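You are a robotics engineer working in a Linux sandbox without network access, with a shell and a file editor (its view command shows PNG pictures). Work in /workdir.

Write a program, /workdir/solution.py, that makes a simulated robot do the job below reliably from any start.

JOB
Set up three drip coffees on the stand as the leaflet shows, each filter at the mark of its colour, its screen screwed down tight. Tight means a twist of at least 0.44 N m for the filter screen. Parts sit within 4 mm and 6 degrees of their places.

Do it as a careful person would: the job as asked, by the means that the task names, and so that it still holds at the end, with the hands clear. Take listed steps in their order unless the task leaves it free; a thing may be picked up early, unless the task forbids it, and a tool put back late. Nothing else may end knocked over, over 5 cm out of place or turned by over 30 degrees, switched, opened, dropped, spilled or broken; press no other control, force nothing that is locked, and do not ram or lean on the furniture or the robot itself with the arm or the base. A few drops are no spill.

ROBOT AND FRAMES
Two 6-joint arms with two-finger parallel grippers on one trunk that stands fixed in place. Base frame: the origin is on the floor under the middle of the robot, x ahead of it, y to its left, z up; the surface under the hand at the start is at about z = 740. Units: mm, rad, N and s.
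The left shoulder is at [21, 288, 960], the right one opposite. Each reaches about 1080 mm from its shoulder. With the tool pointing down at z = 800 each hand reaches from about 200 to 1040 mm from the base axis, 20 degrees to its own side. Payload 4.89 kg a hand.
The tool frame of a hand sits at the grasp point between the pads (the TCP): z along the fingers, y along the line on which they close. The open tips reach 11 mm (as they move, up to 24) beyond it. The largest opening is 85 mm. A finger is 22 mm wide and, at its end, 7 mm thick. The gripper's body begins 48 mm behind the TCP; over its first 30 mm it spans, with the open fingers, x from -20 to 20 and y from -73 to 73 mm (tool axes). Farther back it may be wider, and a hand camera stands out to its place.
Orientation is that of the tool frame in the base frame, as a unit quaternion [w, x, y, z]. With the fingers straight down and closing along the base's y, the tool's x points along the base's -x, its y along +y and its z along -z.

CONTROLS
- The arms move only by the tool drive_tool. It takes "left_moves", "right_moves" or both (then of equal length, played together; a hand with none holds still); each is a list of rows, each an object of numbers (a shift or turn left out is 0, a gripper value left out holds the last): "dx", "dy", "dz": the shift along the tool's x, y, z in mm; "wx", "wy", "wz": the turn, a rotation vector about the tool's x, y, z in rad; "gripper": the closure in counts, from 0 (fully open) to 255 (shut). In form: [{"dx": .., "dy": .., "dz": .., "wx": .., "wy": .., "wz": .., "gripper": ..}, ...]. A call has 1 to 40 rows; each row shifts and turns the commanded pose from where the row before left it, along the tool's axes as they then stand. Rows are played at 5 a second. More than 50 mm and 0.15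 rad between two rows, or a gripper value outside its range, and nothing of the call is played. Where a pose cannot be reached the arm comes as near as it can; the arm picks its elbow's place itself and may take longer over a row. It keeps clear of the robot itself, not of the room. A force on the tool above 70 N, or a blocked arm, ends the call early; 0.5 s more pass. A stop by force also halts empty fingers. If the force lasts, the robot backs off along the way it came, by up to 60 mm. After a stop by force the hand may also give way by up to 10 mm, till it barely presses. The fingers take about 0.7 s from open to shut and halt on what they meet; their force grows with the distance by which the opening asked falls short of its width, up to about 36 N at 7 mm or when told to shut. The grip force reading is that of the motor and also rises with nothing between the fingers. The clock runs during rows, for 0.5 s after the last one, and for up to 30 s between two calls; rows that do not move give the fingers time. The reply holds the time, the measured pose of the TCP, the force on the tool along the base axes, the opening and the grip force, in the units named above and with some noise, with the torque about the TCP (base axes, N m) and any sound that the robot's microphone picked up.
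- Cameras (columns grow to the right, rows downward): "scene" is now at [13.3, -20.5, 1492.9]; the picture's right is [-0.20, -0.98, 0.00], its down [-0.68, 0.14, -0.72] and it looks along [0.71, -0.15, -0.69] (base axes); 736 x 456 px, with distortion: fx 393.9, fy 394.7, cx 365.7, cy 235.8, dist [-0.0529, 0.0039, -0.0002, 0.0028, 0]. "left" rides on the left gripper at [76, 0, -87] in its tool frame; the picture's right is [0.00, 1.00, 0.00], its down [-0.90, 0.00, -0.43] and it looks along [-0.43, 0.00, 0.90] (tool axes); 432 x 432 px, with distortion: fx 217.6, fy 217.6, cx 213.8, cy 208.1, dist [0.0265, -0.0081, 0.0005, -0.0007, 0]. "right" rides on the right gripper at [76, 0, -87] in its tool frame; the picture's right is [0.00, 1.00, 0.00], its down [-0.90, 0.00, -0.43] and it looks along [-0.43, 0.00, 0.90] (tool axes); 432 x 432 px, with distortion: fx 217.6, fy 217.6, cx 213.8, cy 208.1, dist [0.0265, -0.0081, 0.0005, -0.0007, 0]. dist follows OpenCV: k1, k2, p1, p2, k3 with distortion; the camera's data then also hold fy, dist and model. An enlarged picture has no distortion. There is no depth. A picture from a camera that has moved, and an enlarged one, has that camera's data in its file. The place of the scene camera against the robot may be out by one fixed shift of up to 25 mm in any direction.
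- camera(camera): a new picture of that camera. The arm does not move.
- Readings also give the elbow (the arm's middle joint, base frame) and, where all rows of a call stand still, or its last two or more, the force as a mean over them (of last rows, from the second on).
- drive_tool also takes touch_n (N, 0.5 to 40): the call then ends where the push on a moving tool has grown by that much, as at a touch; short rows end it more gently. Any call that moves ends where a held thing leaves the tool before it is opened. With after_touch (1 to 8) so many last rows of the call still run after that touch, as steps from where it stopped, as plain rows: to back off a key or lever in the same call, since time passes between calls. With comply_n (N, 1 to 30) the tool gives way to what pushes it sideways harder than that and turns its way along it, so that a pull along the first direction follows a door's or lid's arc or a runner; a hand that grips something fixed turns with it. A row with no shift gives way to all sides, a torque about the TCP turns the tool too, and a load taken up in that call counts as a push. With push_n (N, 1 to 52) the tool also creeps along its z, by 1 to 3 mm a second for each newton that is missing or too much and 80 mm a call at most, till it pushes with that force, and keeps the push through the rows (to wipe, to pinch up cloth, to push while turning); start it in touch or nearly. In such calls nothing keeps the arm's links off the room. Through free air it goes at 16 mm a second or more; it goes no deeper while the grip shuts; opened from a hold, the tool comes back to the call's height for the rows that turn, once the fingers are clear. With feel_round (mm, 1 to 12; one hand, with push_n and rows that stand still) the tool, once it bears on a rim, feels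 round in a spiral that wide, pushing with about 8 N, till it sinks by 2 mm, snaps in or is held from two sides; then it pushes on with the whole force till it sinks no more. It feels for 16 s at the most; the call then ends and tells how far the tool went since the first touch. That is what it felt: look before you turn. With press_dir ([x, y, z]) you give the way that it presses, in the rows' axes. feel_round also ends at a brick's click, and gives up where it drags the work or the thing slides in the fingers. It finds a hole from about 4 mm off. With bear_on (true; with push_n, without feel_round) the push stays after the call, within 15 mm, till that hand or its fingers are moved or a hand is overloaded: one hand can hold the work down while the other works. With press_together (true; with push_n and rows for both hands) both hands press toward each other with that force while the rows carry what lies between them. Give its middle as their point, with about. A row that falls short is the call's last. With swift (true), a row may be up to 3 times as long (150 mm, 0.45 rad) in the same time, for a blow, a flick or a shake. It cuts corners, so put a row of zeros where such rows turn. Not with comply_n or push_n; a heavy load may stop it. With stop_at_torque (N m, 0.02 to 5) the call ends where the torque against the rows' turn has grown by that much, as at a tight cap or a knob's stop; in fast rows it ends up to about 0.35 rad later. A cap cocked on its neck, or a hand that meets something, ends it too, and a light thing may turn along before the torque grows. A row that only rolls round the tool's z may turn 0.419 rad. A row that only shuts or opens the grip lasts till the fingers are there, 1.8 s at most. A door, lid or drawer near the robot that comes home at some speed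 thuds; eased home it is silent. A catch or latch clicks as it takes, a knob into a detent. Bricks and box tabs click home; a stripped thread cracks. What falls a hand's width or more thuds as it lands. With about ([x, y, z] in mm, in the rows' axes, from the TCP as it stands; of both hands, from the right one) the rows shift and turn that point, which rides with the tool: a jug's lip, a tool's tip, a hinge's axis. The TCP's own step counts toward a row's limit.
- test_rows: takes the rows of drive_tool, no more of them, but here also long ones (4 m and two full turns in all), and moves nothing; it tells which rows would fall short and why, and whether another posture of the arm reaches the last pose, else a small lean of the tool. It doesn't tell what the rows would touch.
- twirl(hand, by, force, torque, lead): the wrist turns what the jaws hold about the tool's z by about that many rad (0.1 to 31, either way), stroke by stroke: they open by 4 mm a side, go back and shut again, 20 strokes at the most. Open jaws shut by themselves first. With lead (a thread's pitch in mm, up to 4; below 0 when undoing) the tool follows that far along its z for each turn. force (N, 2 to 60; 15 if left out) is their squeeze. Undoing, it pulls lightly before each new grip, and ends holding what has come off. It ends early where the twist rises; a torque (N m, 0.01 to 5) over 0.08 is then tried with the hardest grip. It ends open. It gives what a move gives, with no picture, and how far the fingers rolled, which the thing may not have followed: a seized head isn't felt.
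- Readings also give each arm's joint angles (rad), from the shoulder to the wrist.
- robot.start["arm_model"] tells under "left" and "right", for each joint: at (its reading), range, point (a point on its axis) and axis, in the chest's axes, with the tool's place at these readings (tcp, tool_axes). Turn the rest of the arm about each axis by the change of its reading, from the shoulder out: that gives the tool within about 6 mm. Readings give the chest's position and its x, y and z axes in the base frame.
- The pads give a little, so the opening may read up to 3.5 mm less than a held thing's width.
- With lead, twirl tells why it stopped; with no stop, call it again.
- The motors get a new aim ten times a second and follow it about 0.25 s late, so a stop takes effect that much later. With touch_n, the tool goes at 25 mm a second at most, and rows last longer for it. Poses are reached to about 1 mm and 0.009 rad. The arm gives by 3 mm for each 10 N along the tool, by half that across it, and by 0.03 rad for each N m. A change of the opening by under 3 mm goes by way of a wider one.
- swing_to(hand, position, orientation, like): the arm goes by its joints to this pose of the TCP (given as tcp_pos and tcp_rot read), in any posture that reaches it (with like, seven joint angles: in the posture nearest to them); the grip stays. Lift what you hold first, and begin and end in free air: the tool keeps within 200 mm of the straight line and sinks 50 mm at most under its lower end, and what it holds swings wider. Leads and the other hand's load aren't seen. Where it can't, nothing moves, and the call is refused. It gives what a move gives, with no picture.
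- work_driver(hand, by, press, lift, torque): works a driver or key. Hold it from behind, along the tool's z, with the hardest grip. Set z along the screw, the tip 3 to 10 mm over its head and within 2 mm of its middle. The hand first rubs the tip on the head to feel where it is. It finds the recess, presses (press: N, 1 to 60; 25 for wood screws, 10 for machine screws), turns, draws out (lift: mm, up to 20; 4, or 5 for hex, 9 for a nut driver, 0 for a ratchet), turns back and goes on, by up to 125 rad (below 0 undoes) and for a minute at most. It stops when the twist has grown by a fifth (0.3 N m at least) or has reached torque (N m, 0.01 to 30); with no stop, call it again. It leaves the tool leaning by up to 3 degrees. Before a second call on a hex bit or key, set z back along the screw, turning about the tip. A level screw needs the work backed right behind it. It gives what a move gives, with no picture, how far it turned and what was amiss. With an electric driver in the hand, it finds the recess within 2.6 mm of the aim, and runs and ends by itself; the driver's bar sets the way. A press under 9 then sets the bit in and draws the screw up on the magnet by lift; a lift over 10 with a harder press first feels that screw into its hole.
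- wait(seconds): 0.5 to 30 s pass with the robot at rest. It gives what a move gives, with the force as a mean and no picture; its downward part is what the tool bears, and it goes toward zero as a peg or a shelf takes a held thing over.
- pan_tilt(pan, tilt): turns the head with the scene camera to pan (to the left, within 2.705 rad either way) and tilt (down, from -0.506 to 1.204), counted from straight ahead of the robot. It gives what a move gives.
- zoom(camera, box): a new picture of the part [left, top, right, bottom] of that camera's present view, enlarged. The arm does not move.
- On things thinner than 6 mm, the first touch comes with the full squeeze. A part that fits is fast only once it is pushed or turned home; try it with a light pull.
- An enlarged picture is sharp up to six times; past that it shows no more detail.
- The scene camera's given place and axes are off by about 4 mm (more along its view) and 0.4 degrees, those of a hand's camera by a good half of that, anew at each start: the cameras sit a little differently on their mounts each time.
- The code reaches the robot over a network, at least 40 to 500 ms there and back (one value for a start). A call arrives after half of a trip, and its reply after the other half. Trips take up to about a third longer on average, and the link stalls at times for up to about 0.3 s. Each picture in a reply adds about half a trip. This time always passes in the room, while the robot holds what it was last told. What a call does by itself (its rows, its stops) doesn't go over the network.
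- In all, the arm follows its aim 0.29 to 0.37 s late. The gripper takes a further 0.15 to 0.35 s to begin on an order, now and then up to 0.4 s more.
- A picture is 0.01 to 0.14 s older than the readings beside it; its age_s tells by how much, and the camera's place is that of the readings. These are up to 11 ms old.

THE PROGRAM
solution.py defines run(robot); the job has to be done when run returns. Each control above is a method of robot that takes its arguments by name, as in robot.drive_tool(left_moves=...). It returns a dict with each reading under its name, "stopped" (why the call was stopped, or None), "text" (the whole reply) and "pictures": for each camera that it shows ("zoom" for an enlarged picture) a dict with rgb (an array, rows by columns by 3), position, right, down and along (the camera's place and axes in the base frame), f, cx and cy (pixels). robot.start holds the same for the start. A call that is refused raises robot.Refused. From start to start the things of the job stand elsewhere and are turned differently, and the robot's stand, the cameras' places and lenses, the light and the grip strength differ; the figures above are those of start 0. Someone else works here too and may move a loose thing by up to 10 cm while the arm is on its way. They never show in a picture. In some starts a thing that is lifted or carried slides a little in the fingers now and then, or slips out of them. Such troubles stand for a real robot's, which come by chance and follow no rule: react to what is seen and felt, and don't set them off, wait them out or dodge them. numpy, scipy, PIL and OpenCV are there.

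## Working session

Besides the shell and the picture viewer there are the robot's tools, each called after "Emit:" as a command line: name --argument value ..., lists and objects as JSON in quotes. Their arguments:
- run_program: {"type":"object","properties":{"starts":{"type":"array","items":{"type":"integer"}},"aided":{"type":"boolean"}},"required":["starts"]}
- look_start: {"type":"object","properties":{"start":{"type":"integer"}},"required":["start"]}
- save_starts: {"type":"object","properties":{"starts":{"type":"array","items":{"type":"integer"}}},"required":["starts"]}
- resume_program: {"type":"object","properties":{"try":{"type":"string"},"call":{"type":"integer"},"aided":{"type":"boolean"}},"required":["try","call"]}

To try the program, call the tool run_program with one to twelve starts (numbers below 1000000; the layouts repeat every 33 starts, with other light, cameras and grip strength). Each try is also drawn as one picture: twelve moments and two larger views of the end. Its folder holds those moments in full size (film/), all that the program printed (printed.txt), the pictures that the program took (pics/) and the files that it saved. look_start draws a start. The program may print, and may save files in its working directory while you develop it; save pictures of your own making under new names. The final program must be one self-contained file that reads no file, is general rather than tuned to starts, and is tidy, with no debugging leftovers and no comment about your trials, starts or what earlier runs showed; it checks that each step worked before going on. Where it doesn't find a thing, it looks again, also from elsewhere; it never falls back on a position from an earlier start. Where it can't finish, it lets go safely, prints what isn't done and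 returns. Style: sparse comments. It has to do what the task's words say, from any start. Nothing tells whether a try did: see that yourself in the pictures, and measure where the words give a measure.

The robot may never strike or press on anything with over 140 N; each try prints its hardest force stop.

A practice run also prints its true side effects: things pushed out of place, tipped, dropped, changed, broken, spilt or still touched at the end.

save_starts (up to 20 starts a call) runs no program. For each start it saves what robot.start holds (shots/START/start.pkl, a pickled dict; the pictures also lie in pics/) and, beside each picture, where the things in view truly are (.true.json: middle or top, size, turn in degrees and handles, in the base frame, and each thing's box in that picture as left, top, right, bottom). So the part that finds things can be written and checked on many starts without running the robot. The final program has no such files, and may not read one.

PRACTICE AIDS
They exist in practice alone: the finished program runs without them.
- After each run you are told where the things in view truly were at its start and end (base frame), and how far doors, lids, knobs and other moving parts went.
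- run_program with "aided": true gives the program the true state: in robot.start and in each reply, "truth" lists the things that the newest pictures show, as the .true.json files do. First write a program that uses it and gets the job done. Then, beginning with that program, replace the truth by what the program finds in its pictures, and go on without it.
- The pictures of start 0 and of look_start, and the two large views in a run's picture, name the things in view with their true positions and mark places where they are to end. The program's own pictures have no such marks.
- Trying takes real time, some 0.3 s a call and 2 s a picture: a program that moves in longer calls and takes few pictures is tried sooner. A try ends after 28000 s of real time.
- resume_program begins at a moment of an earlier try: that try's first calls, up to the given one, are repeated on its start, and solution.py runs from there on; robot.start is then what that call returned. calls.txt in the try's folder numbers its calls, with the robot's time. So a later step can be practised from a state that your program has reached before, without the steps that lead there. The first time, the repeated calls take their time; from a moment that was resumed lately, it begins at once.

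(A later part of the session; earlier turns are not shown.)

```bash
cd /workdir; sed -n 331,620p src/f_job.py; cat dev/log.py dev/x1.py dev/mock.py dev/tw.py
```

```text
        raise Trouble(f'no free way for the {part}')

    def costs(self, part, pose, placing, skip=()):
        return {side: grip_costs(self.room, side, part.shape, pose, [part, *skip], placing) for side in SIDES}

    @staticmethod
    def plans(take, give):
        return sorted((cost, side, *rest) for side in SIDES for cost, *rest in transfers(take[side], give[side]))

    def detour(self, part, take, near, onward=None):
        """(cost, plans, spot) for moving a part to a free spot, from which it may have to go on."""
        options = [(NEVER, [], None)]
        for rank, spot in enumerate(free_spots(self.room, part, near)):
            first = self.plans(take, self.costs(part, spot, True))
            second = self.plans(self.costs(part, spot, False), onward) if first and onward else [(0,)]
            if first and second:
                options.append((first[0][0] + second[0][0] + 0.2 * rank, first, spot))
        return min(options, key=lambda option: option[0])

    def make_way(self, point, works):
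        """Moves aside a loose part near the point, without which the thing to be done works."""
        room = self.room
        near = sorted(room.loose(), key=lambda part: norm(part.pose[:2] - point))
        for skip in [[part] for part in near[:5]] + [near[:count] for count in range(2, 7)]:
            if works(skip):
                for part in skip:
                    aside = np.array([room.table[0] + 170, room.table[1] + 330 * np.sign(part.pose[1] - room.table[1])])
                    _, plans, spot = self.detour(part, self.costs(part, part.pose, False), aside)
                    if plans:
                        return self.carry(part, plans, spot)
        raise Trouble('there is no room to work')

    def add_one(self, shape):
        """Brings one more part of this shape to its stack, or at least nearer to it."""
        room = self.room
        wells = [well for well in range(3) if len(room.stack(well)) == STEPS.index(shape)]
        pairs = [(part, well) for part in room.loose() for well in wells
                 if part.shape is shape and part.colour in ('tint', room.marks[well])]
        if not pairs:
            raise Trouble(f'a {shape.name} is missing')
        takes = {part: self.costs(part, part.pose, False) for part in dict(pairs)}
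        gives = {well: self.costs(part, self.seat(shape, well), True, room.stack(well)[2:3] + room.stack(well)[-1:])
                 for well, part in {well: part for part, well in pairs}.items()}
        options = [(self.plans(takes[part], gives[well]), part, well) for part, well in pairs]

        def rank(option):
            """Far wells come first, so that no hand has to reach over a finished one."""
            plans, part, well = option
            base = ARM_BASE[:2] * (1, SIDES[plans[0][1]]) if plans else None
            return plans[0][0] - norm(room.wells()[well, :2] - base) / 15 if plans else NEVER + min(
                cost.min() for cost, _ in takes[part].values())

        plans, part, well = min(options, key=rank)
        direct = plans[0][0] if plans else NEVER
        if direct > 20:
            cost, first, spot = self.detour(part, takes[part], np.array([680, room.stand[1]]), gives[well])
            if cost + 2 < direct:
                return self.carry(part, first, spot)
        if plans:
            return self.carry(part, plans, self.seat(shape, well), well)
        self.make_way(part.pose[:2], lambda skip: part not in skip and any(
            cost.min() < NEVER for cost, _ in self.costs(part, part.pose, False, skip).values()))

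    # ---- the stand

    def bring_stand(self):
        """Draws the empty stand nearer, by the web between two wells, if a well is too far for an upright hand."""
        room = self.room
        goal = stand_move(room)
        if goal is None:
            return self.make_way(room.stand[:2], lambda skip: stand_move(room, skip) is not None)
        options = []
        for side, x, quarter in ((s, x, q) for s in SIDES for x in (-47, 47) for q in (-np.pi / 2, np.pi / 2)):
            stops = [(pose[:3] + spin(pose[5]) @ (x, 8, 19.5 + rise), tool(pose[5] + quarter))
                     for pose in (room.stand, goal) for rise in (0, BACK)]
            spare, roll, gap = room.judge(side, *map(np.array, zip(*stops)), hand_balls(62)[16:])
            options.append((strain(spare, roll, gap + 6).max() + NEVER * (np.ptp(roll) > 2), side, x, quarter))
        cost, side, x, quarter = min(options)
        if cost >= NEVER:
            raise Trouble('the stand cannot be taken')
        hand = self.hands[side]
        hand.open(62)
        self.travel(hand, room.stand[:3] + spin(room.stand[5]) @ (x, 8, 19.5 + BACK), tool(room.stand[5] + quarter))
        self.sight_stand(hand)
        web = room.stand[:3] + spin(room.stand[5]) @ (x, 8, 19.5)
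        hand.glide(web + 18 * UP, tool(room.stand[5] + quarter))
        if not hand.feel(hand.position - 16 * UP) and hand.close(43):
            hand.glide(hand.position + 5 * UP)
            stopped = hand.move(goal[:3] + spin(goal[5]) @ (x, 8, hand.position[2] - goal[2]), tool(goal[5] + quarter),
                                step=4, touch_n=8)
            hand.feel(hand.position - 10 * UP, 8)
            angle = np.arctan2(hand.rotation[1, 0], hand.rotation[0, 0]) - quarter
            room.stand = np.r_[(hand.position - spin(angle) @ (x, 8, 0))[:2], room.stand[2:5], angle]
        hand.open(62)
        hand.glide(hand.position + (BACK + 30) * UP)
        self.sight_stand(hand)

    # ---- screwing

    def tighten(self, well):
        """One hand holds the cup while the other screws the screen down."""
        room = self.room
        plan = screwing_plan(room, well)
        if plan is None:
            return self.make_way(room.wells()[well, :2], lambda skip: screwing_plan(room, well, skip) is not None)
        _, turner, holder, (position, rotation), stroke, deep = plan
        turner, holder = self.hands[turner], self.hands[holder]
        cup, screen = room.stack(well)[2:]
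        turner.open(26)
        self.travel(turner, np.r_[cup.pose[:2], KNOB_HEIGHT + 20], tool(stroke[0]), [screen])
        holder.open(72)
        self.travel(holder, position - BACK * rotation[:, 2], rotation, alone=False)
        try:
            holder.glide(position - 50 * rotation[:, 2], rotation)
            holder.aim(np.zeros(3), position - 50 * rotation[:, 2])
            if holder.feel(holder.position + 50 * rotation[:, 2], 5) or not holder.close(56):
                raise Trouble(f'the fingers missed the {cup}')
            centre = (holder.position + 5 * holder.rotation[:, 2])[:2]
            centre += ((cup.pose[:2] - centre) @ unit(rotation[:2, 2])) * unit(rotation[:2, 2])
            self.run_down(turner, centre, stroke, deep)
            self.wrench(turner, holder)
            screen.pose[2] = SEATS[SCREEN] - THREAD + SCREEN.height / 2
            self.tight.add(well)
        finally:
            turner.open(19)
            turner.move(np.r_[turner.position[:2], KNOB_HEIGHT + 20], step=12)
            holder.open(72)
            holder.move(holder.position - BACK * holder.rotation[:, 2], step=15)
        self.park(holder)

    def run_down(self, hand, centre, stroke, deep):
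        """Turns the knob stroke by stroke until it resists, and ends with the fingertips on the screen's disc."""
        def roll(heading, now):
            count = int(abs(heading - now) / 0.4) + 1
            if hand.drive([{'wz': (now - heading) / count}] * count):
                raise Trouble('the wrist was stopped')

        def heading_now():
            angle = np.arctan2(hand.rotation[1, 0], hand.rotation[0, 0]) - stroke.mean()
            return stroke.mean() + (angle + np.pi) % (2 * np.pi) - np.pi

        turned, count = 0.0, int((stroke[0] - stroke[1]) / 0.2)
        while turned < 32:
            roll(stroke[0], heading_now())
            hand.glide(np.r_[centre, max(KNOB_HEIGHT - 1 - turned / 3.5, KNOB_HEIGHT - THREAD)], tool(stroke[0]), 8)
            hand.aim(np.array([0, 0, 20.0]), np.r_[centre, 0])
            if not hand.close(16):
                raise Trouble('the fingers missed the knob')
            stopped = hand.drive([{'dz': 0.5}] + [{'wz': 0.2, 'dz': 0.057}] * count, stop_at_torque=0.15)
            turned += stroke[0] - heading_now()
            hand.open(19 if stopped else 24)
            if stopped:
                roll(deep, heading_now())
                hand.aim(np.array([0, 0, 20.0]), np.r_[centre, 0])
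                hand.feel(np.r_[hand.position[:2], DISC_HEIGHT - 4], 6)
                if hand.position[2] < DISC_HEIGHT + 1.8:
                    return
                hand.glide(np.r_[hand.position[:2], KNOB_HEIGHT - 2], step=10)
                turned += 1
        raise Trouble('the screen does not screw down')

    def wrench(self, hand, holder):
        """The knob alone slips too soon, so the fingertips also bear on the disc while the hand turns."""
        start, rotation = hand.position, hand.rotation
        for push in (42, 52, 52):
            if not hand.close(16):
                raise Trouble('the fingers missed the knob')
            hand.drive([{'dz': 0.0}] * 4, push_n=push)
            twists = [0.0]
            while len(twists) <= 20 and np.mean(twists[-2:]) < TIGHT:
                hand.drive([{'wz': 0.06 if twists[-1] < TIGHT else 0.01}], push_n=push)
                twists.append((hand.read('wrist_torque')[2] - holder.read('wrist_torque')[2]) / 2)
            hand.ease()
            hand.open(19)
            if np.mean(twists[-2:]) >= TIGHT:
                return
            hand.glide(hand.position + 3 * UP)
            hand.glide(start + 3 * UP, rotation)
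            hand.feel(start - 3 * UP, 6)
        raise Trouble('the screen does not get tight')

    # ---- the whole

    def to_do(self):
        """The next step of the leaflet, or None."""
        room = self.room
        depths = [len(room.stack(well)) for well in range(3)]
        if not any(depths) and not wells_in_reach(room, room.stand, 6):
            return self.bring_stand
        for well, depth in enumerate(depths):
            if depth == 4 and well not in self.tight:
                return lambda: self.tighten(well)
        return (lambda: self.add_one(STEPS[min(depths)])) if min(depths) < len(STEPS) else None

    def recover(self):
        """After a mishap: empties the hands and looks at the table anew."""
        for hand in self.hands.values():
            if hand.part and not hand.holds():
                hand.open(GRIPS[hand.part.shape][1])
            elif hand.part:
                self.set_aside(hand)
        self.survey()
        self.search()

    def set_aside(self, hand):
        part = hand.part
        lean = np.radians(angle_between(hand.held[1], -UP))
        row = np.argmin(np.abs(LEANS - lean))
        roll = posture(hand.side, hand.position, hand.rotation)[1]
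        options = []
        for spot in free_spots(self.room, part, hand.position[:2]):
            cost, rolls = grip_costs(self.room, hand.side, part.shape, spot, [], True)
            cost = cost[row] + np.abs(rolls[row] - roll)
            options.append((cost.min(), HEADINGS[np.argmin(cost)], spot))
        cost, heading, spot = min(options, key=lambda option: option[0], default=(NEVER, 0, None))
        if cost >= NEVER:
            raise Trouble(f'there is no place for the {part}')
        self.place(hand, heading, LEANS[row], spot)

    def review(self):
        """Checks from above that each stack still stands; what has gone from it counts as missing."""
        room = self.room
        views = [(hand, *self.viewpoints(hand, room.stand[:3] + 110 * UP, 250)) for hand in self.hands.values()]
        hand, positions, rotations, costs, _ = min(views, key=lambda view: view[3].min())
        self.travel(hand, positions[np.argmin(costs)], rotations[np.argmin(costs)])
        for well in range(3):
            for part in reversed(room.stack(well)):
                if self.measure(hand, part, part.pose, STANDING)[0] > 0.25:
                    break
                room.parts.remove(part)
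            if len(room.stack(well)) < 4:
                self.tight.discard(well)

    def work(self):
        self.survey()
        self.calibrate()
        self.search()
        mishaps, upset = 0, False
        for _ in range(90):
            try:
                if upset:
                    self.recover()
                    upset = False
                step = self.to_do()
                if step is None:
                    self.review()
                    if self.to_do() is None:
                        return
                    raise Trouble('a stack has come apart')
                step()
            except Trouble as trouble:
                print('Trouble:', trouble)
                mishaps, upset = mishaps + 1, True
                if mishaps > 8:
                    raise

    def leave(self):
        for hand in self.hands.values():
            try:
                if hand.part and hand.holds():
                    self.set_aside(hand)
                self.park(hand)
            except Trouble as trouble:
                print('Trouble:', trouble)

    def report(self):
        for well in range(3):
            depth = len(self.room.stack(well))
            undone = [shape.name for shape in STEPS[depth:]] + ['screwing down'] * (well not in self.tight)
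            if undone:
                print(f'Not done at well {well + 1}:', ', '.join(undone))


def run(robot):
    job = Job(robot)
    try:
        job.work()
    except (Trouble, robot.Refused) as trouble:
        print('Giving up:', trouble)
    job.leave()
    job.report()


# ---- dev logging
import time as _t, pickle as _pk
_T0=_t.time()
import builtins as _b
_LOG=open('log.txt','w')
def print(*a):
    _b.print(*a,file=_LOG,flush=True)
    if str(a[0]).startswith(('Trouble','Giving','Not done','cpu')): _b.print(*a)
def _now(job): return '%5.0f/%4.0f'%(job.hands['left'].readings['t'],_t.time()-_T0)
_TRUTH={}
def _near(name,p):
    T=[t for t in _TRUTH.get('last') or [] if name in t['name']]
    if not T: return ''
    t=min(T,key=lambda t:norm(np.array(t['centre'])-p[:3]))
    return 'truth d=%s tilt %s'%(np.round(p[:3]-t['centre'],1),t['tilt'])
class _Spy:
    def __init__(s,robot): s._r=robot; s.start=robot.start; s.Refused=robot.Refused; s.n=0
    def __getattr__(s,name):
        def call(**kw):
            r=getattr(s._r,name)(**kw); s.n+=1
            if r.get('truth'):
                for t in r['truth']: _TRUTH.setdefault('all',{})[(t['name'],)+tuple(np.round(np.array(t['centre'][:2])/25))]=t
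                _TRUTH['last']=r['truth']; _TRUTH['n']=s.n
            if name=='drive_tool':
                ex=[l for l in r['text'].split('\n') if not l.startswith(('t:','left','right','chest','head','stopped'))]
                if ex: print('    #%d'%s.n,str(ex)[:260])
                if r['stopped'] and 'as much as was asked' not in r['stopped']: print('    #%d STOP'%s.n,r['stopped'][:160])
            return r
        return call
def _wrap(cls,name,before=None,after=None):
    f=getattr(cls,name)
    def g(self,*a,**k):
        if before: before(self,*a,**k)
        r=f(self,*a,**k)
        if after: after(self,r,*a,**k)
        return r
    setattr(cls,name,g)
_r=lambda v,n=1:np.round(v,n)+0
_wrap(Job,'measure',after=lambda j,r,h,part,pose,*a,**k:print('  #%d measure'%j.robot.n,part,'%.2f'%r[0],_r(r[1][:3]),'moved',_r(r[1][:3]-pose[:3]),'tilt %.1f'%np.degrees(norm(r[1][3:5])),_near(part.shape.name,r[1])))
_wrap(Job,'inspect',after=lambda j,r,h:print('    held',_r(h.held[0]),_r(np.degrees(h.held[1])),'open',h.read('opening')))
_wrap(Job,'pick',before=lambda j,h,part,hd,ln:print(_now(j),'#%d PICK'%j.robot.n,part,_r(part.pose[:3],0),h.side,'head %.0f lean %.0f'%(np.degrees(hd),np.degrees(ln))))
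_wrap(Job,'place',before=lambda j,h,hd,ln,goal,well=None:print(_now(j),'#%d PLACE'%j.robot.n,h.part,_r(goal[:3]),well,'head %.0f'%np.degrees(hd)))
_wrap(Job,'tighten',before=lambda j,w:print(_now(j),'#%d TIGHTEN'%j.robot.n,w))
_wrap(Job,'bring_stand',before=lambda j:print(_now(j),'#%d BRING'%j.robot.n,_r(j.room.stand,2)))
_wrap(Job,'sight_stand',after=lambda j,r,h:print('  stand',_r(j.room.stand,2),_near('stand',j.room.stand)))
_wrap(Hand,'feel',after=lambda h,r,p,*a:print('    feel',h.side,r,'short',_r(h.position-p),'F',h.read('ft_force')))
_wrap(Hand,'aim',after=lambda h,r,point,target:print('    aim',_r((target-h.position-h.rotation@point)[:2],2)))
def _room(j,r=None):
    R=j.room; print(_now(j),'#%d'%j.robot.n,'stand',_r(R.stand,2),R.marks,'table',_r(R.table[[0,1,5]],2),'leaflet',_r(R.leaflet[[0,1,5]],2),'boards',[_r(b[[0,1,5]],2).tolist() for b in R.boards],'missing',[(s.name,c) for s,c in j.missing()],'shift',_r(j.scene_shift))
_wrap(Job,'survey',after=_room)
_calibrate=calibrate
def calibrate(pictures,stand):
    m,s=_calibrate(pictures,stand); print('  mount',_r(m[:3],2),_r(np.degrees(m[3:]),2),'stand',_r(s[:2],2),_r(np.degrees(s[5]),2),len(pictures),_near('stand',s)); return m,s
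def _dump(j,r=None):
    _room(j); R=j.room
    _pk.dump(dict(stand=R.stand,table=R.table,leaflet=R.leaflet,boards=R.boards,marks=R.marks,parts=[(p.shape.name,p.colour,p.pose,p.well) for p in R.parts],mounts={s:h.mount for s,h in j.hands.items()},shift=j.scene_shift),open('room.pkl','wb'))
_wrap(Job,'calibrate',after=_dump)
_plan=screwing_plan
def screwing_plan(*a):
    p=_plan(*a)
    if p and len(a)==2: print('  screwing',round(p[0],1),p[1],'holder z',_r(p[3][1][:,2],2),_r(np.degrees(p[4]),0),round(np.degrees(p[5])))
    return p
def _yaws(h):
    return [(t['name'][-3:],t['yaw']) for t in _TRUTH.get('last') or [] if t['name'][-3:] in('een','cup') and norm(np.array(t['centre'][:2])-h.position[:2])<15],_TRUTH.get('n')
def _tell(j,r=None):
    print('  truth',[(t['name'],t['centre'],t['tilt']) for t in _TRUTH.get('last') or [] if t['tilt']>12 or t['centre'][2]<700])
_wrap(Job,'survey',after=_tell)
_wrap(Job,'review',before=lambda j:print(_now(j),'#%d REVIEW'%j.robot.n))
_drive=Hand.drive
def _d(h,rows,**o):
    r=_drive(h,rows,**o)
    if 'push_n' in o or 'stop_at_torque' in o: print('    tw',bool(r),h.read('wrist_torque')[2],h.readings[('left' if h.side=='right' else 'right')+'_wrist_torque'][2],h.read('ft_force'),h.read('tcp_pos'),h.read('opening'),_yaws(h))
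    return r
Hand.drive=_d
_run=run
def run(robot):
    import resource
    _run(_Spy(robot))
    print('cpu %.0f s, real %.0f s, peak %.0f MB'%(_t.process_time(),_t.time()-_T0,resource.getrusage(0).ru_maxrss/1e3))

def run(robot):
    j=Job(robot); h,H=j.hands['right'],j.hands['left']; h.span=19
    p0,r0=h.position,h.rotation
    def yaw():
        T=h.readings.get('truth') or []
        y={t['name'][-3:]:t['yaw'] for t in T if norm(np.array(t['centre'][:2])-p0[:2])<15}
        return y.get('een',0)-y.get('cup',0)
    def tw(): return round(50*(h.read('wrist_torque')[2]-H.read('wrist_torque')[2]))
    def trial(name,tilt=(0,0),off=0,push=52,extra=0,fast=0,grip=True,n=12):
        R=r0@turn(np.radians([tilt[0],tilt[1],0]))
        tip=p0+r0@[off,0,24.4]
        P=tip-R@[0,0,24.4]
        h.glide(h.position+3*UP); h.glide(P+3*UP,R)
        if not grip: h.open(25)
        t=h.feel(P-3*UP,6); z=h.position[2]
        if grip: h.close(16)
        h.drive([{'dz':0.}]*4,push_n=push)
        o={'push_n':push}
        if extra: h.drive([{'dz':extra/4}]*4); o={}
        y0=yaw(); out=[]
        for i in range(n):
            R=h.rotation; w=R.T@[0,0,-(fast or .06)]; ab=R.T@(np.r_[p0[:2],847]-h.position)
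            if fast: s=h.drive([{'wz':fast}]*3,stop_at_torque=.56,**o); out.append((bool(s),tw()))
            else: s=h.drive([dict(zip(('wx','wy','wz'),w.tolist()))],about=ab.tolist(),**o); out.append(tw())
        print(name,'z %.1f %.1f'%(z,h.position[2]),out,y0,yaw(),h.read('ft_force'),h.read('opening'),h.readings['stopped'])
        h.ease(); h.open(19)
    trial('base',n=20)
    trial('tilt y+2',tilt=(0,2))
    trial('tilt y-2',tilt=(0,-2))
    trial('tilt x+2',tilt=(2,0))
    trial('tilt y-2 off3',tilt=(0,-2),off=3)
    trial('tilt y+2 off3',tilt=(0,2),off=3)
    trial('tips only',grip=False,n=6)
    trial('63 N',extra=3.3)
    trial('fast',fast=.4,n=1)
    trial('fast',fast=.2,n=2)
"""Kinematic mock: checks the planner on true layouts without the simulator."""
import sys,pickle,json,time,glob,copy
sys.path.insert(0,'/workdir')
import numpy as np
src=''.join(open(f).read() for f in sorted(glob.glob('/workdir/src/[a-y]_*.py')))
exec(compile(src,'sol','exec'))
KIND={'glass':GLASS,'saucer':SAUCER,'cup':CUP,'screen':SCREEN,'lid':LID}
def load_room(f):
    r=pickle.load(open(f,'rb')); R=Room()
    R.stand,R.table,R.leaflet,R.boards,R.marks=r['stand'],r['table'],r['leaflet'],r['boards'],r['marks']
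    for n,c,p,w in r['parts']:
        P=Part(KIND[n],c,p); P.well=w; R.parts.append(P)
    return R
class Bot:
    Refused=RuntimeError
    def __init__(s):
        s.start=pickle.load(open('/workdir/shots/3/start.pkl','rb')); s.rows=0; s.calls=0
        s.p={k:PARKED[k].copy() for k in SIDES}; s.R={k:tool(np.pi) for k in SIDES}
        s.start.update(s.rd())
    def rd(s):
        d={'stopped':None,'t':s.rows*.2+s.calls*.9}
        for k in SIDES:
            d[k+'_tcp_pos']=s.p[k].tolist(); d[k+'_tcp_rot']=np.roll(Rotation.from_matrix(s.R[k]).as_quat(),1).tolist(); d[k+'_wrist_torque']=[0,0,0]
        return d
    def drive_tool(s,**kw):
        s.calls+=1
        for k in SIDES:
            for r in kw.get(k+'_moves',[]):
                d=np.array([r.get(a,0) for a in('dx','dy','dz')],float); w=np.array([r.get(a,0) for a in('wx','wy','wz')],float)
                assert norm(d)<=50 and (norm(w)<=.15 or (norm(w[:2])==0 and norm(w)<=.419)),r
                s.p[k]=s.p[k]+s.R[k]@d; s.R[k]=s.R[k]@turn(w); s.rows+=1
                sp,ro,_=posture(k,s.p[k],s.R[k])
                if sp<-0.5: print('   !! out of reach',k,np.round(s.p[k]),round(float(sp),1))
        return s.rd()
import re,sys
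for f in sys.argv[1:]:
    print('==',f); cur=[]
    def flush():
        global cur
        if len(cur)>1: print('   F%.0f'%cur[-1][2],' '.join('%.0f'%(100*(a-b)/2) for a,b,_,_ in cur[1:]),'| diff %.2f'%(sum(a+b for a,b,_,_ in cur)/len(cur)),cur[0][3],cur[-1][3])
        cur=[]
    for l in open(f):
        m=re.match(r'\s+tw (\w+) (\S+) (\S+) \[\S+ \S+ (\S+)\] \[.*?\] \S+ (.*)',l)
        if m and float(m[4])>25: cur.append((float(m[2]),float(m[3]),float(m[4]),m[5]))
        else:
            flush()
            if 'TIGHTEN' in l or 'screwing' in l and 'Not' not in l or 'get tight' in l: print(l.rstrip()[:100])
```

```bash
cd /workdir; ls runs; grep -l twirl runs/*/calls.txt; grep -h twirl runs/*/calls.txt | head -20; for d in $(grep -l twirl runs/*/calls.txt); do echo == $d; grep -i -B1 -A3 "twist\|twirl" $(dirname $d)/printed.txt | cut -c1-400 | head -30; done
```

```text
002_start0
003_start3
004_start3
005_start3
006_start3
007_start3
008_start3
009_start3
010_start3
011_start3
012_start3
013_start3
014_start13
015_start0
015_start1
015_start2
015_start3
016_start3
017_start3
018_start0
018_start1
018_start10
018_start11
018_start16
018_start2
018_start4
018_start5
018_start6
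018_start7
018_start8
018_start9
019_start9
020_start8
runs/006_start3/calls.txt
runs/007_start3/calls.txt
runs/008_start3/calls.txt
runs/009_start3/calls.txt
runs/010_start3/calls.txt
runs/011_start3/calls.txt
runs/012_start3/calls.txt
runs/013_start3/calls.txt
62 101.8 s twirl
64 104.1 s twirl
66 106.5 s twirl
62 103.2 s twirl
64 105.5 s twirl
66 107.8 s twirl
82 164.5 s twirl
84 193.7 s twirl
62 103.2 s twirl
64 105.5 s twirl
66 107.8 s twirl
82 164.2 s twirl
84 193.4 s twirl
62 103.2 s twirl
64 105.5 s twirl
66 107.8 s twirl
82 164.2 s twirl
84 193.4 s twirl
62 103.2 s twirl
64 105.5 s twirl
== runs/006_start3/calls.txt
    T filter screen [831.0, -69.0, 898.0] -38.0 1 [876.0, 919.0] {}
right twirl [831.3 -69.5 926.1] err [ 0.  -0.1 -3.4] [ 0.4 -0.1 39.8] F [0.1, -0.5, 0.6] T [0.0, 0.0, -0.01] open 0.0 t 101.8 ['fingers rolled: 2.443', 'strokes: 2', 'stopped: the grip shut on nothing']
    T coffee stand [825.0, -70.0, 752.0] -90.0 0 [740.0, 764.0] {}
    T red drip saucer [833.0, -70.0, 827.0] 100.0 0 [817.0, 836.0] {}
    T milk glass [833.0, -70.0, 788.0] -179.0 0 [752.0, 824.0] {}
--
    T filter screen [832.0, -69.0, 871.0] 174.0 0 [850.0, 892.0] {}
right twirl [831.3 -69.5 926.1] err [0. 0. 0.] [0. 0. 0.] F [-0.7, 0.4, -0.7] T [0.05, 0.02, -0.03] open 0.0 t 104.1 ['fingers rolled: 0.0', 'strokes: 0', 'stopped: the jaws are shut, and hold nothing']
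    T coffee stand [825.0, -70.0, 752.0] -90.0 0 [740.0, 764.0] {}
    T red drip saucer [833.0, -70.0, 827.0] 100.0 0 [817.0, 836.0] {}
    T milk glass [833.0, -70.0, 788.0] -179.0 0 [752.0, 824.0] {}
--
    T filter screen [832.0, -69.0, 871.0] 174.0 0 [850.0, 892.0] {}
right twirl [831.3 -69.5 926. ] err [ 0.   0.  -0.1] [0. 0. 0.] F [0.1, 0.3, 0.3] T [-0.04, -0.01, -0.02] open 0.0 t 106.5 ['fingers rolled: 0.0', 'strokes: 0', 'stopped: the jaws are shut, and hold nothing']
    T coffee stand [825.0, -70.0, 752.0] -90.0 0 [740.0, 764.0] {}
    T red drip saucer [833.0, -70.0, 827.0] 100.0 0 [817.0, 836.0] {}
    T milk glass [833.0, -70.0, 788.0] -179.0 0 [752.0, 824.0] {}
== runs/007_start3/calls.txt
    T filter screen [832.0, -71.0, 871.0] -47.0 0 [850.0, 892.0] {}
right twirl [832.4 -71.  901.6] err [ 0.4 -2.  -0.4] [  -0.8    1.1 -172.2] F [-1.0, 0.8, 0.5] T [0.01, -0.04, 0.01] open 23.1 t 164.5 ['fingers rolled: 6.301', 'strokes: 4']
    T coffee stand [825.0, -70.0, 752.0] -90.0 0 [740.0, 764.0] {}
    T red drip saucer [833.0, -71.0, 827.0] -165.0 0 [817.0, 836.0] {}
    T milk glass [833.0, -70.0, 788.0] -179.0 0 [752.0, 824.0] {}
--
    T filter screen [833.0, -71.0, 871.0] -48.0 0 [850.0, 892.0] {}
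right twirl [832.3 -70.7 902.3] err [-0.1  0.3  0.7] [-0.   0.  -1.3] F [-0.3, 0.4, 0.7] T [0.0, 0.01, 0.02] open 23.1 t 193.7 ['fingers rolled: 6.301', 'strokes: 4']
    T coffee stand [825.0, -70.0, 752.0] -90.0 0 [740.0, 764.0] {}
    T red drip saucer [834.0, -71.0, 827.0] -31.0 0 [817.0, 836.0] {}
    T milk glass [833.0, -70.0, 788.0] -179.0 0 [752.0, 824.0] {}
== runs/008_start3/calls.txt
== runs/009_start3/calls.txt
== runs/010_start3/calls.txt
right move [832.7 -69.9 899.2] err [ 0.2 -0.1  0.2] [-0.   0.1 -0.1] F [-0.1, 0.6, -0.7] T [0.0, -0.03, -0.04] open 21.0 t 452.6 []
right twirl [832.5 -69.8 898.7] err [ 0.   0.  -0.3] [ 1.000e-01  0.000e+00 -1.147e+02] F [1.2, 0.8, -0.6] T [-0.01, 0.0, 0.0] open 24.0 t 462.4 ['fingers rolled: 2.007', 'strokes: 2']
     [('er cup', [833.0, -69.0, 852.0], 139.0, 0), ('screen', [833.0, -69.0, 866.0], -30.0, 0)]
== runs/011_start3/calls.txt
== runs/012_start3/calls.txt
== runs/013_start3/calls.txt
```

```bash
cd /workdir; python dev/tw.py runs/018_start*/log.txt runs/017_start3/log.txt 2>/dev/null | cut -c1-200; cat runs/020*/printed.txt | head -30; cat runs/019*/printed.txt | head
```

```text
== runs/018_start0/log.txt
== runs/018_start1/log.txt
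  480/1031 #279 TIGHTEN 2
  screwing 24.2 left holder z [ 0.84 -0.48 -0.26] [323.  -7.] 163
   F42 22 36 46 52 52 51 45 45 45 42 40 40 44 47 49 45 46 44 42 40 | diff -0.01 ([('cup', -78.0), ('een', 147.0)], 328) ([('cup', -79.0), ('een', 135.0)], 348)
   F50 29 34 36 43 49 54 52 | diff -0.01 ([('cup', -78.0), ('een', 135.0)], 360) ([('cup', -79.0), ('een', 134.0)], 367)
== runs/018_start10/log.txt
  597/1218 #320 TIGHTEN 0
  603/1245 #326 TIGHTEN 0
  603/1267 #331 TIGHTEN 0
  603/1288 #336 TIGHTEN 0
  603/1310 #341 TIGHTEN 0
  603/1331 #346 TIGHTEN 0
  603/1352 #351 TIGHTEN 0
  603/1372 #356 TIGHTEN 0
== runs/018_start11/log.txt
  988/1765 #521 TIGHTEN 0
  screwing 15.0 right holder z [ 0.84 -0.48 -0.26] [   7. -323.] -153
   F42 26 34 40 40 38 36 34 31 32 36 45 46 45 44 42 38 38 33 40 42 | diff 0.03 ([('cup', -165.0), ('een', -11.0)], 577) ([('cup', -165.0), ('een', -22.0)], 597)
   F53 26 34 38 44 46 45 42 40 38 38 44 48 50 51 45 41 40 36 38 48 | diff -0.00 ([('cup', -165.0), ('een', -22.0)], 607) ([('cup', -166.0), ('een', -24.0)], 627)
   F51 20 32 38 43 46 44 42 44 36 40 41 48 52 53 50 45 44 42 37 40 | diff 0.01 ([('cup', -165.0), ('een', -23.0)], 639) ([('cup', -166.0), ('een', -24.0)], 659)
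Trouble: the screen does not get tight
 1253/2459 #678 TIGHTEN 0
  screwing 15.0 right holder z [ 0.84 -0.48 -0.26] [   7. -323.] -153
   F43 26 33 36 42 44 42 44 36 34 34 37 45 46 45 44 42 36 34 34 40 | diff -0.03 ([('cup', -165.0), ('een', -24.0)], 706) ([('cup', -166.0), ('een', -25.0)], 726)
   F52 29 40 42 52 48 47 45 40 40 40 42 47 49 50 50 49 46 43 41 48 | diff -0.01 ([('cup', -165.0), ('een', -24.0)], 737) ([('cup', -166.0), ('een', -25.0)], 757)
   F53 26 36 40 44 48 45 44 45 38 44 44 48 48 49 48 44 44 42 33 40 | diff -0.03 ([('cup', -165.0), ('een', -25.0)], 769) ([('cup', -166.0), ('een', -26.0)], 789)
Trouble: the screen does not get tight
 1468/3074 #810 TIGHTEN 0
  screwing 15.0 right holder z [ 0.84 -0.48 -0.26] [   7. -323.] -153
   F43 15 32 35 43 42 40 37 40 34 34 36 41 43 42 38 36 40 34 32 42 | diff 0.01 ([('cup', -165.0), ('een', -24.0)], 838) ([('cup', -166.0), ('een', -25.0)], 858)
   F52 19 31 36 40 44 47 44 40 40 40 39 44 50 52 46 45 38 34 36 41 | diff 0.03 ([('cup', -165.0), ('een', -25.0)], 868) ([('cup', -166.0), ('een', -25.0)], 888)
   F52 27 32 38 40 46 44 45 43 40 40 40 44 50 50 48 45 41 35 32 41 | diff -0.00 ([('cup', -165.0), ('een', -25.0)], 899) ([('cup', -166.0), ('een', -26.0)], 919)
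Trouble: the screen does not get tight
 1678/3597 #940 TIGHTEN 0
  screwing 15.0 right holder z [ 0.84 -0.48 -0.26] [   7. -323.] -153
   F42 16 26 36 38 38 40 42 38 36 33 30 43 44 44 45 41 38 35 34 36 | diff 0.02 ([('cup', -166.0), ('een', -25.0)], 963) ([('cup', -167.0), ('een', -26.0)], 983)
   F53 20 30 36 40 42 40 44 41 36 35 36 44 52 48 48 49 44 37 41 45 | diff 0.02 ([('cup', -166.0), ('een', -25.0)], 995) ([('cup', -167.0), ('een', -26.0)], 1015)
   F52 14 28 41 42 46 44 43 44 36 38 38 38 46 51 48 44 44 38 36 38 | diff 0.01 ([('cup', -166.0), ('een', -26.0)], 1026) ([('cup', -167.0), ('een', -27.0)], 1046)
Trouble: the screen does not get tight
 1887/3966 #1064 TIGHTEN 0
  screwing 15.0 right holder z [ 0.84 -0.48 -0.26] [   7. -323.] -153
   F42 19 25 32 38 42 43 42 40 36 30 34 42 43 44 45 41 36 30 22 34 | diff -0.00 ([('cup', -166.0), ('een', -25.0)], 1086) ([('cup', -166.0), ('een', -26.0)], 1106)
   F51 19 32 34 42 46 43 42 41 38 38 39 41 46 48 49 44 40 39 36 39 | diff 0.01 ([('cup', -166.0), ('een', -25.0)], 1117) ([('cup', -167.0), ('een', -26.0)], 1137)
   F52 22 28 40 42 42 46 46 42 40 37 37 44 48 50 50 46 42 38 36 45 | diff 0.01 ([('cup', -166.0), ('een', -26.0)], 1148) ([('cup', -167.0), ('een', -26.0)], 1168)
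Trouble: the screen does not get tight
Giving up: the screen does not get tight
== runs/018_start16/log.txt
  755/1370 #354 TIGHTEN 0
  screwing 17.4 left holder z [ 0.97  0.   -0.26] [324.  -6.] 194
   F42 24 38 40 48 42 40 38 34 37 45 48 48 44 40 38 34 29 40 43 48 | diff -0.04 ([('cup', -178.0), ('een', 158.0)], 405) ([('cup', -178.0), ('een', 146.0)], 425)
   F52 30 43 52 53 50 49 43 43 43 42 43 46 54 54 | diff -0.04 ([('cup', -178.0), ('een', 147.0)], 436) ([('cup', -179.0), ('een', 144.0)], 450)
 1182/2148 #580 TIGHTEN 2
  screwing 14.8 right holder z [ 0.97  0.   -0.26] [  -2. -332.] -122
 1205/2188 #592 TIGHTEN 2
  screwing 14.8 right holder z [ 0.97  0.   -0.26] [  -2. -332.] -122
== runs/018_start2/log.txt
  462/ 965 #239 TIGHTEN 0
  screwing 14.4 right holder z [ 0.84 -0.48 -0.26] [   4. -326.] -196
   F42 24 32 34 31 35 32 38 42 48 49 44 45 46 39 46 40 40 42 50 50 | diff 0.05 ([('cup', 58.0), ('een', -19.0)], 290) ([('cup', 57.0), ('een', -30.0)], 310)
   F51 38 40 40 39 40 42 42 41 46 52 58 | diff 0.03 ([('cup', 58.0), ('een', -29.0)], 322) ([('cup', 57.0), ('een', -31.0)], 333)
== runs/018_start4/log.txt
== runs/018_start5/log.txt
  449/ 978 #253 TIGHTEN 0
  456/1016 #260 TIGHTEN 0
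  456/1046 #265 TIGHTEN 0
  456/1073 #270 TIGHTEN 0
  456/1107 #275 TIGHTEN 0
  456/1131 #280 TIGHTEN 0
  456/1158 #285 TIGHTEN 0
  456/1190 #290 TIGHTEN 0
== runs/018_start6/log.txt
== runs/018_start7/log.txt
  551/1124 #290 TIGHTEN 0
  screwing 17.4 left holder z [ 0.97  0.   -0.26] [324.  -6.] 194
   F43 23 36 40 38 35 28 39 44 48 45 42 40 41 38 32 37 42 46 45 48 | diff -0.01 ([('cup', 166.0), ('een', 107.0)], 341) ([('cup', 165.0), ('een', 95.0)], 361)
   F50 45 50 48 44 42 38 41 41 44 51 52 47 45 40 40 41 47 52 50 51 | diff -0.02 ([('cup', 165.0), ('een', 95.0)], 371) ([('cup', 164.0), ('een', 93.0)], 391)
   F52 41 46 48 46 42 40 37 43 49 50 46 48 45 43 43 44 46 51 51 52 | diff -0.02 ([('cup', 165.0), ('een', 94.0)], 402) ([('cup', 164.0), ('een', 93.0)], 422)
Trouble: the screen does not get tight
  782/1711 #443 TIGHTEN 0
  screwing 17.4 left holder z [ 0.97  0.   -0.26] [324.  -6.] 194
   F43 36 40 40 36 31 36 37 38 45 45 44 42 44 39 38 40 38 44 45 44 | diff 0.00 ([('cup', 165.0), ('een', 93.0)], 473) ([('cup', 164.0), ('een', 92.0)], 493)
   F53 42 50 46 48 45 40 40 42 46 52 48 52 48 46 43 44 47 50 50 50 | diff -0.02 ([('cup', 165.0), ('een', 93.0)], 504) ([('cup', 164.0), ('een', 92.0)], 524)
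   F52 45 50 48 44 46 43 37 40 45 52 47 48 48 45 44 44 48 53 52 52 | diff -0.03 ([('cup', 165.0), ('een', 93.0)], 536) ([('cup', 164.0), ('een', 91.0)], 556)
Trouble: the screen does not get tight
  972/2165 #577 TIGHTEN 0
  screwing 17.4 left holder z [ 0.97  0.   -0.26] [324.  -6.] 194
   F42 38 45 44 42 36 35 35 34 41 46 45 43 45 40 37 37 39 40 48 48 | diff -0.02 ([('cup', 164.0), ('een', 92.0)], 597) ([('cup', 163.0), ('een', 91.0)], 617)
   F50 44 50 50 50 45 40 40 40 44 52 50 50 48 42 44 46 47 52 54 54 | diff -0.03 ([('cup', 164.0), ('een', 92.0)], 628) ([('cup', 163.0), ('een', 90.0)], 648)
== runs/018_start8/log.txt
  489/1005 #240 TIGHTEN 0
  screwing 15.3 right holder z [ 0.84 -0.48 -0.26] [   7. -323.] -153
   F42 0 6 8 15 23 30 32 39 43 44 45 45 42 38 36 33 36 36 45 43 | diff 0.03 ([('cup', -165.0), ('een', -113.0)], 291) ([('cup', -166.0), ('een', -138.0)], 311)
   F51 32 38 42 48 44 40 35 34 38 44 48 50 51 46 44 45 40 44 47 54 | diff 0.02 ([('cup', -165.0), ('een', -138.0)], 321) ([('cup', -166.0), ('een', -141.0)], 341)
   F52 31 38 49 45 46 40 36 35 40 48 46 48 46 45 44 41 38 44 43 47 | diff 0.02 ([('cup', -166.0), ('een', -140.0)], 353) ([('cup', -167.0), ('een', -141.0)], 373)
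Trouble: the screen does not get tight
  731/1660 #392 TIGHTEN 0
  screwing 15.3 right holder z [ 0.84 -0.48 -0.26] [   7. -323.] -153
   F40 27 38 44 46 40 40 38 34 36 38 45 46 44 44 42 39 34 34 42 47 | diff -0.02 ([('cup', -166.0), ('een', -141.0)], 420) ([('cup', -167.0), ('een', -142.0)], 440)
   F52 26 36 42 45 44 40 42 39 36 38 45 46 46 45 46 42 40 38 56 56 | diff 0.01 ([('cup', -166.0), ('een', -141.0)], 451) ([('cup', -167.0), ('een', -142.0)], 471)
  917/2020 #503 TIGHTEN 1
  screwing 14.5 right holder z [ 0.97  0.   -0.26] [   1. -329.] -149
   F42 2 9 15 22 28 32 36 42 38 34 30 34 37 44 48 50 50 46 42 43 | diff 0.03 ([('cup', -158.0), ('een', 58.0)], 555) ([('cup', -159.0), ('een', 25.0)], 575)
   F52 40 39 42 36 36 40 44 41 47 46 45 46 40 40 41 46 46 49 49 50 | diff -0.01 ([('cup', -159.0), ('een', 25.0)], 586) ([('cup', -160.0), ('een', 24.0)], 606)
   F52 34 40 38 40 36 39 42 48 50 48 45 46 39 40 43 45 44 48 54 50 | diff -0.01 ([('cup', -159.0), ('een', 25.0)], 617) ([('cup', -160.0), ('een', 23.0)], 637)
Trouble: the screen does not get tight
 1164/2670 #656 TIGHTEN 1
  screwing 14.5 right holder z [ 0.97  0.   -0.26] [   1. -329.] -149
   F41 36 40 29 30 34 28 40 42 42 38 42 35 35 37 33 33 41 40 44 39 | diff 0.03 ([('cup', -160.0), ('een', 24.0)], 676) ([('cup', -164.0), ('een', 19.0)], 696)
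   F53 41 45 43 40 41 40 38 42 49 54 52 | diff -0.01 ([('cup', -164.0), ('een', 20.0)], 706) ([('cup', -165.0), ('een', 19.0)], 717)
== runs/018_start9/log.txt
  585/1163 #282 TIGHTEN 0
  screwing 17.8 left holder z [ 0.93 -0.25 -0.26] [324.  -6.] 184
   F42 26 38 42 50 55 55 | diff 0.02 ([('cup', -72.0), ('een', -43.0)], 330) ([('cup', -73.0), ('een', -55.0)], 336)
  946/1771 #466 TIGHTEN 2
  screwing 18.6 right holder z [ 0.97  0.   -0.26] [  -2. -332.] -122
  971/1808 #479 TIGHTEN 2
 1016/1854 #496 TIGHTEN 2
  screwing 15.0 right holder z [ 0.97  0.   -0.26] [  -2. -332.] -122
== runs/017_start3/log.txt
Traceback (most recent call last):
  File "solution.py", line 1476, in run
    j=Job(robot); h,H=j.hands['right'],j.hands['left']; h.span=19
  File "solution.py", line 877, in __init__
    self.hands = {side: Hand(robot, side, readings) for side in SIDES}
                        ~~~~^^^^^^^^^^^^^^^^^^^^^^^
  File "solution.py", line 610, in __init__
    self.lens, self.mount = robot.start['pictures'][side], np.zeros(6)
                            ~~~~~~~~~~~~~~~~~~~~~~~^^^^^^
KeyError: 'left'
```

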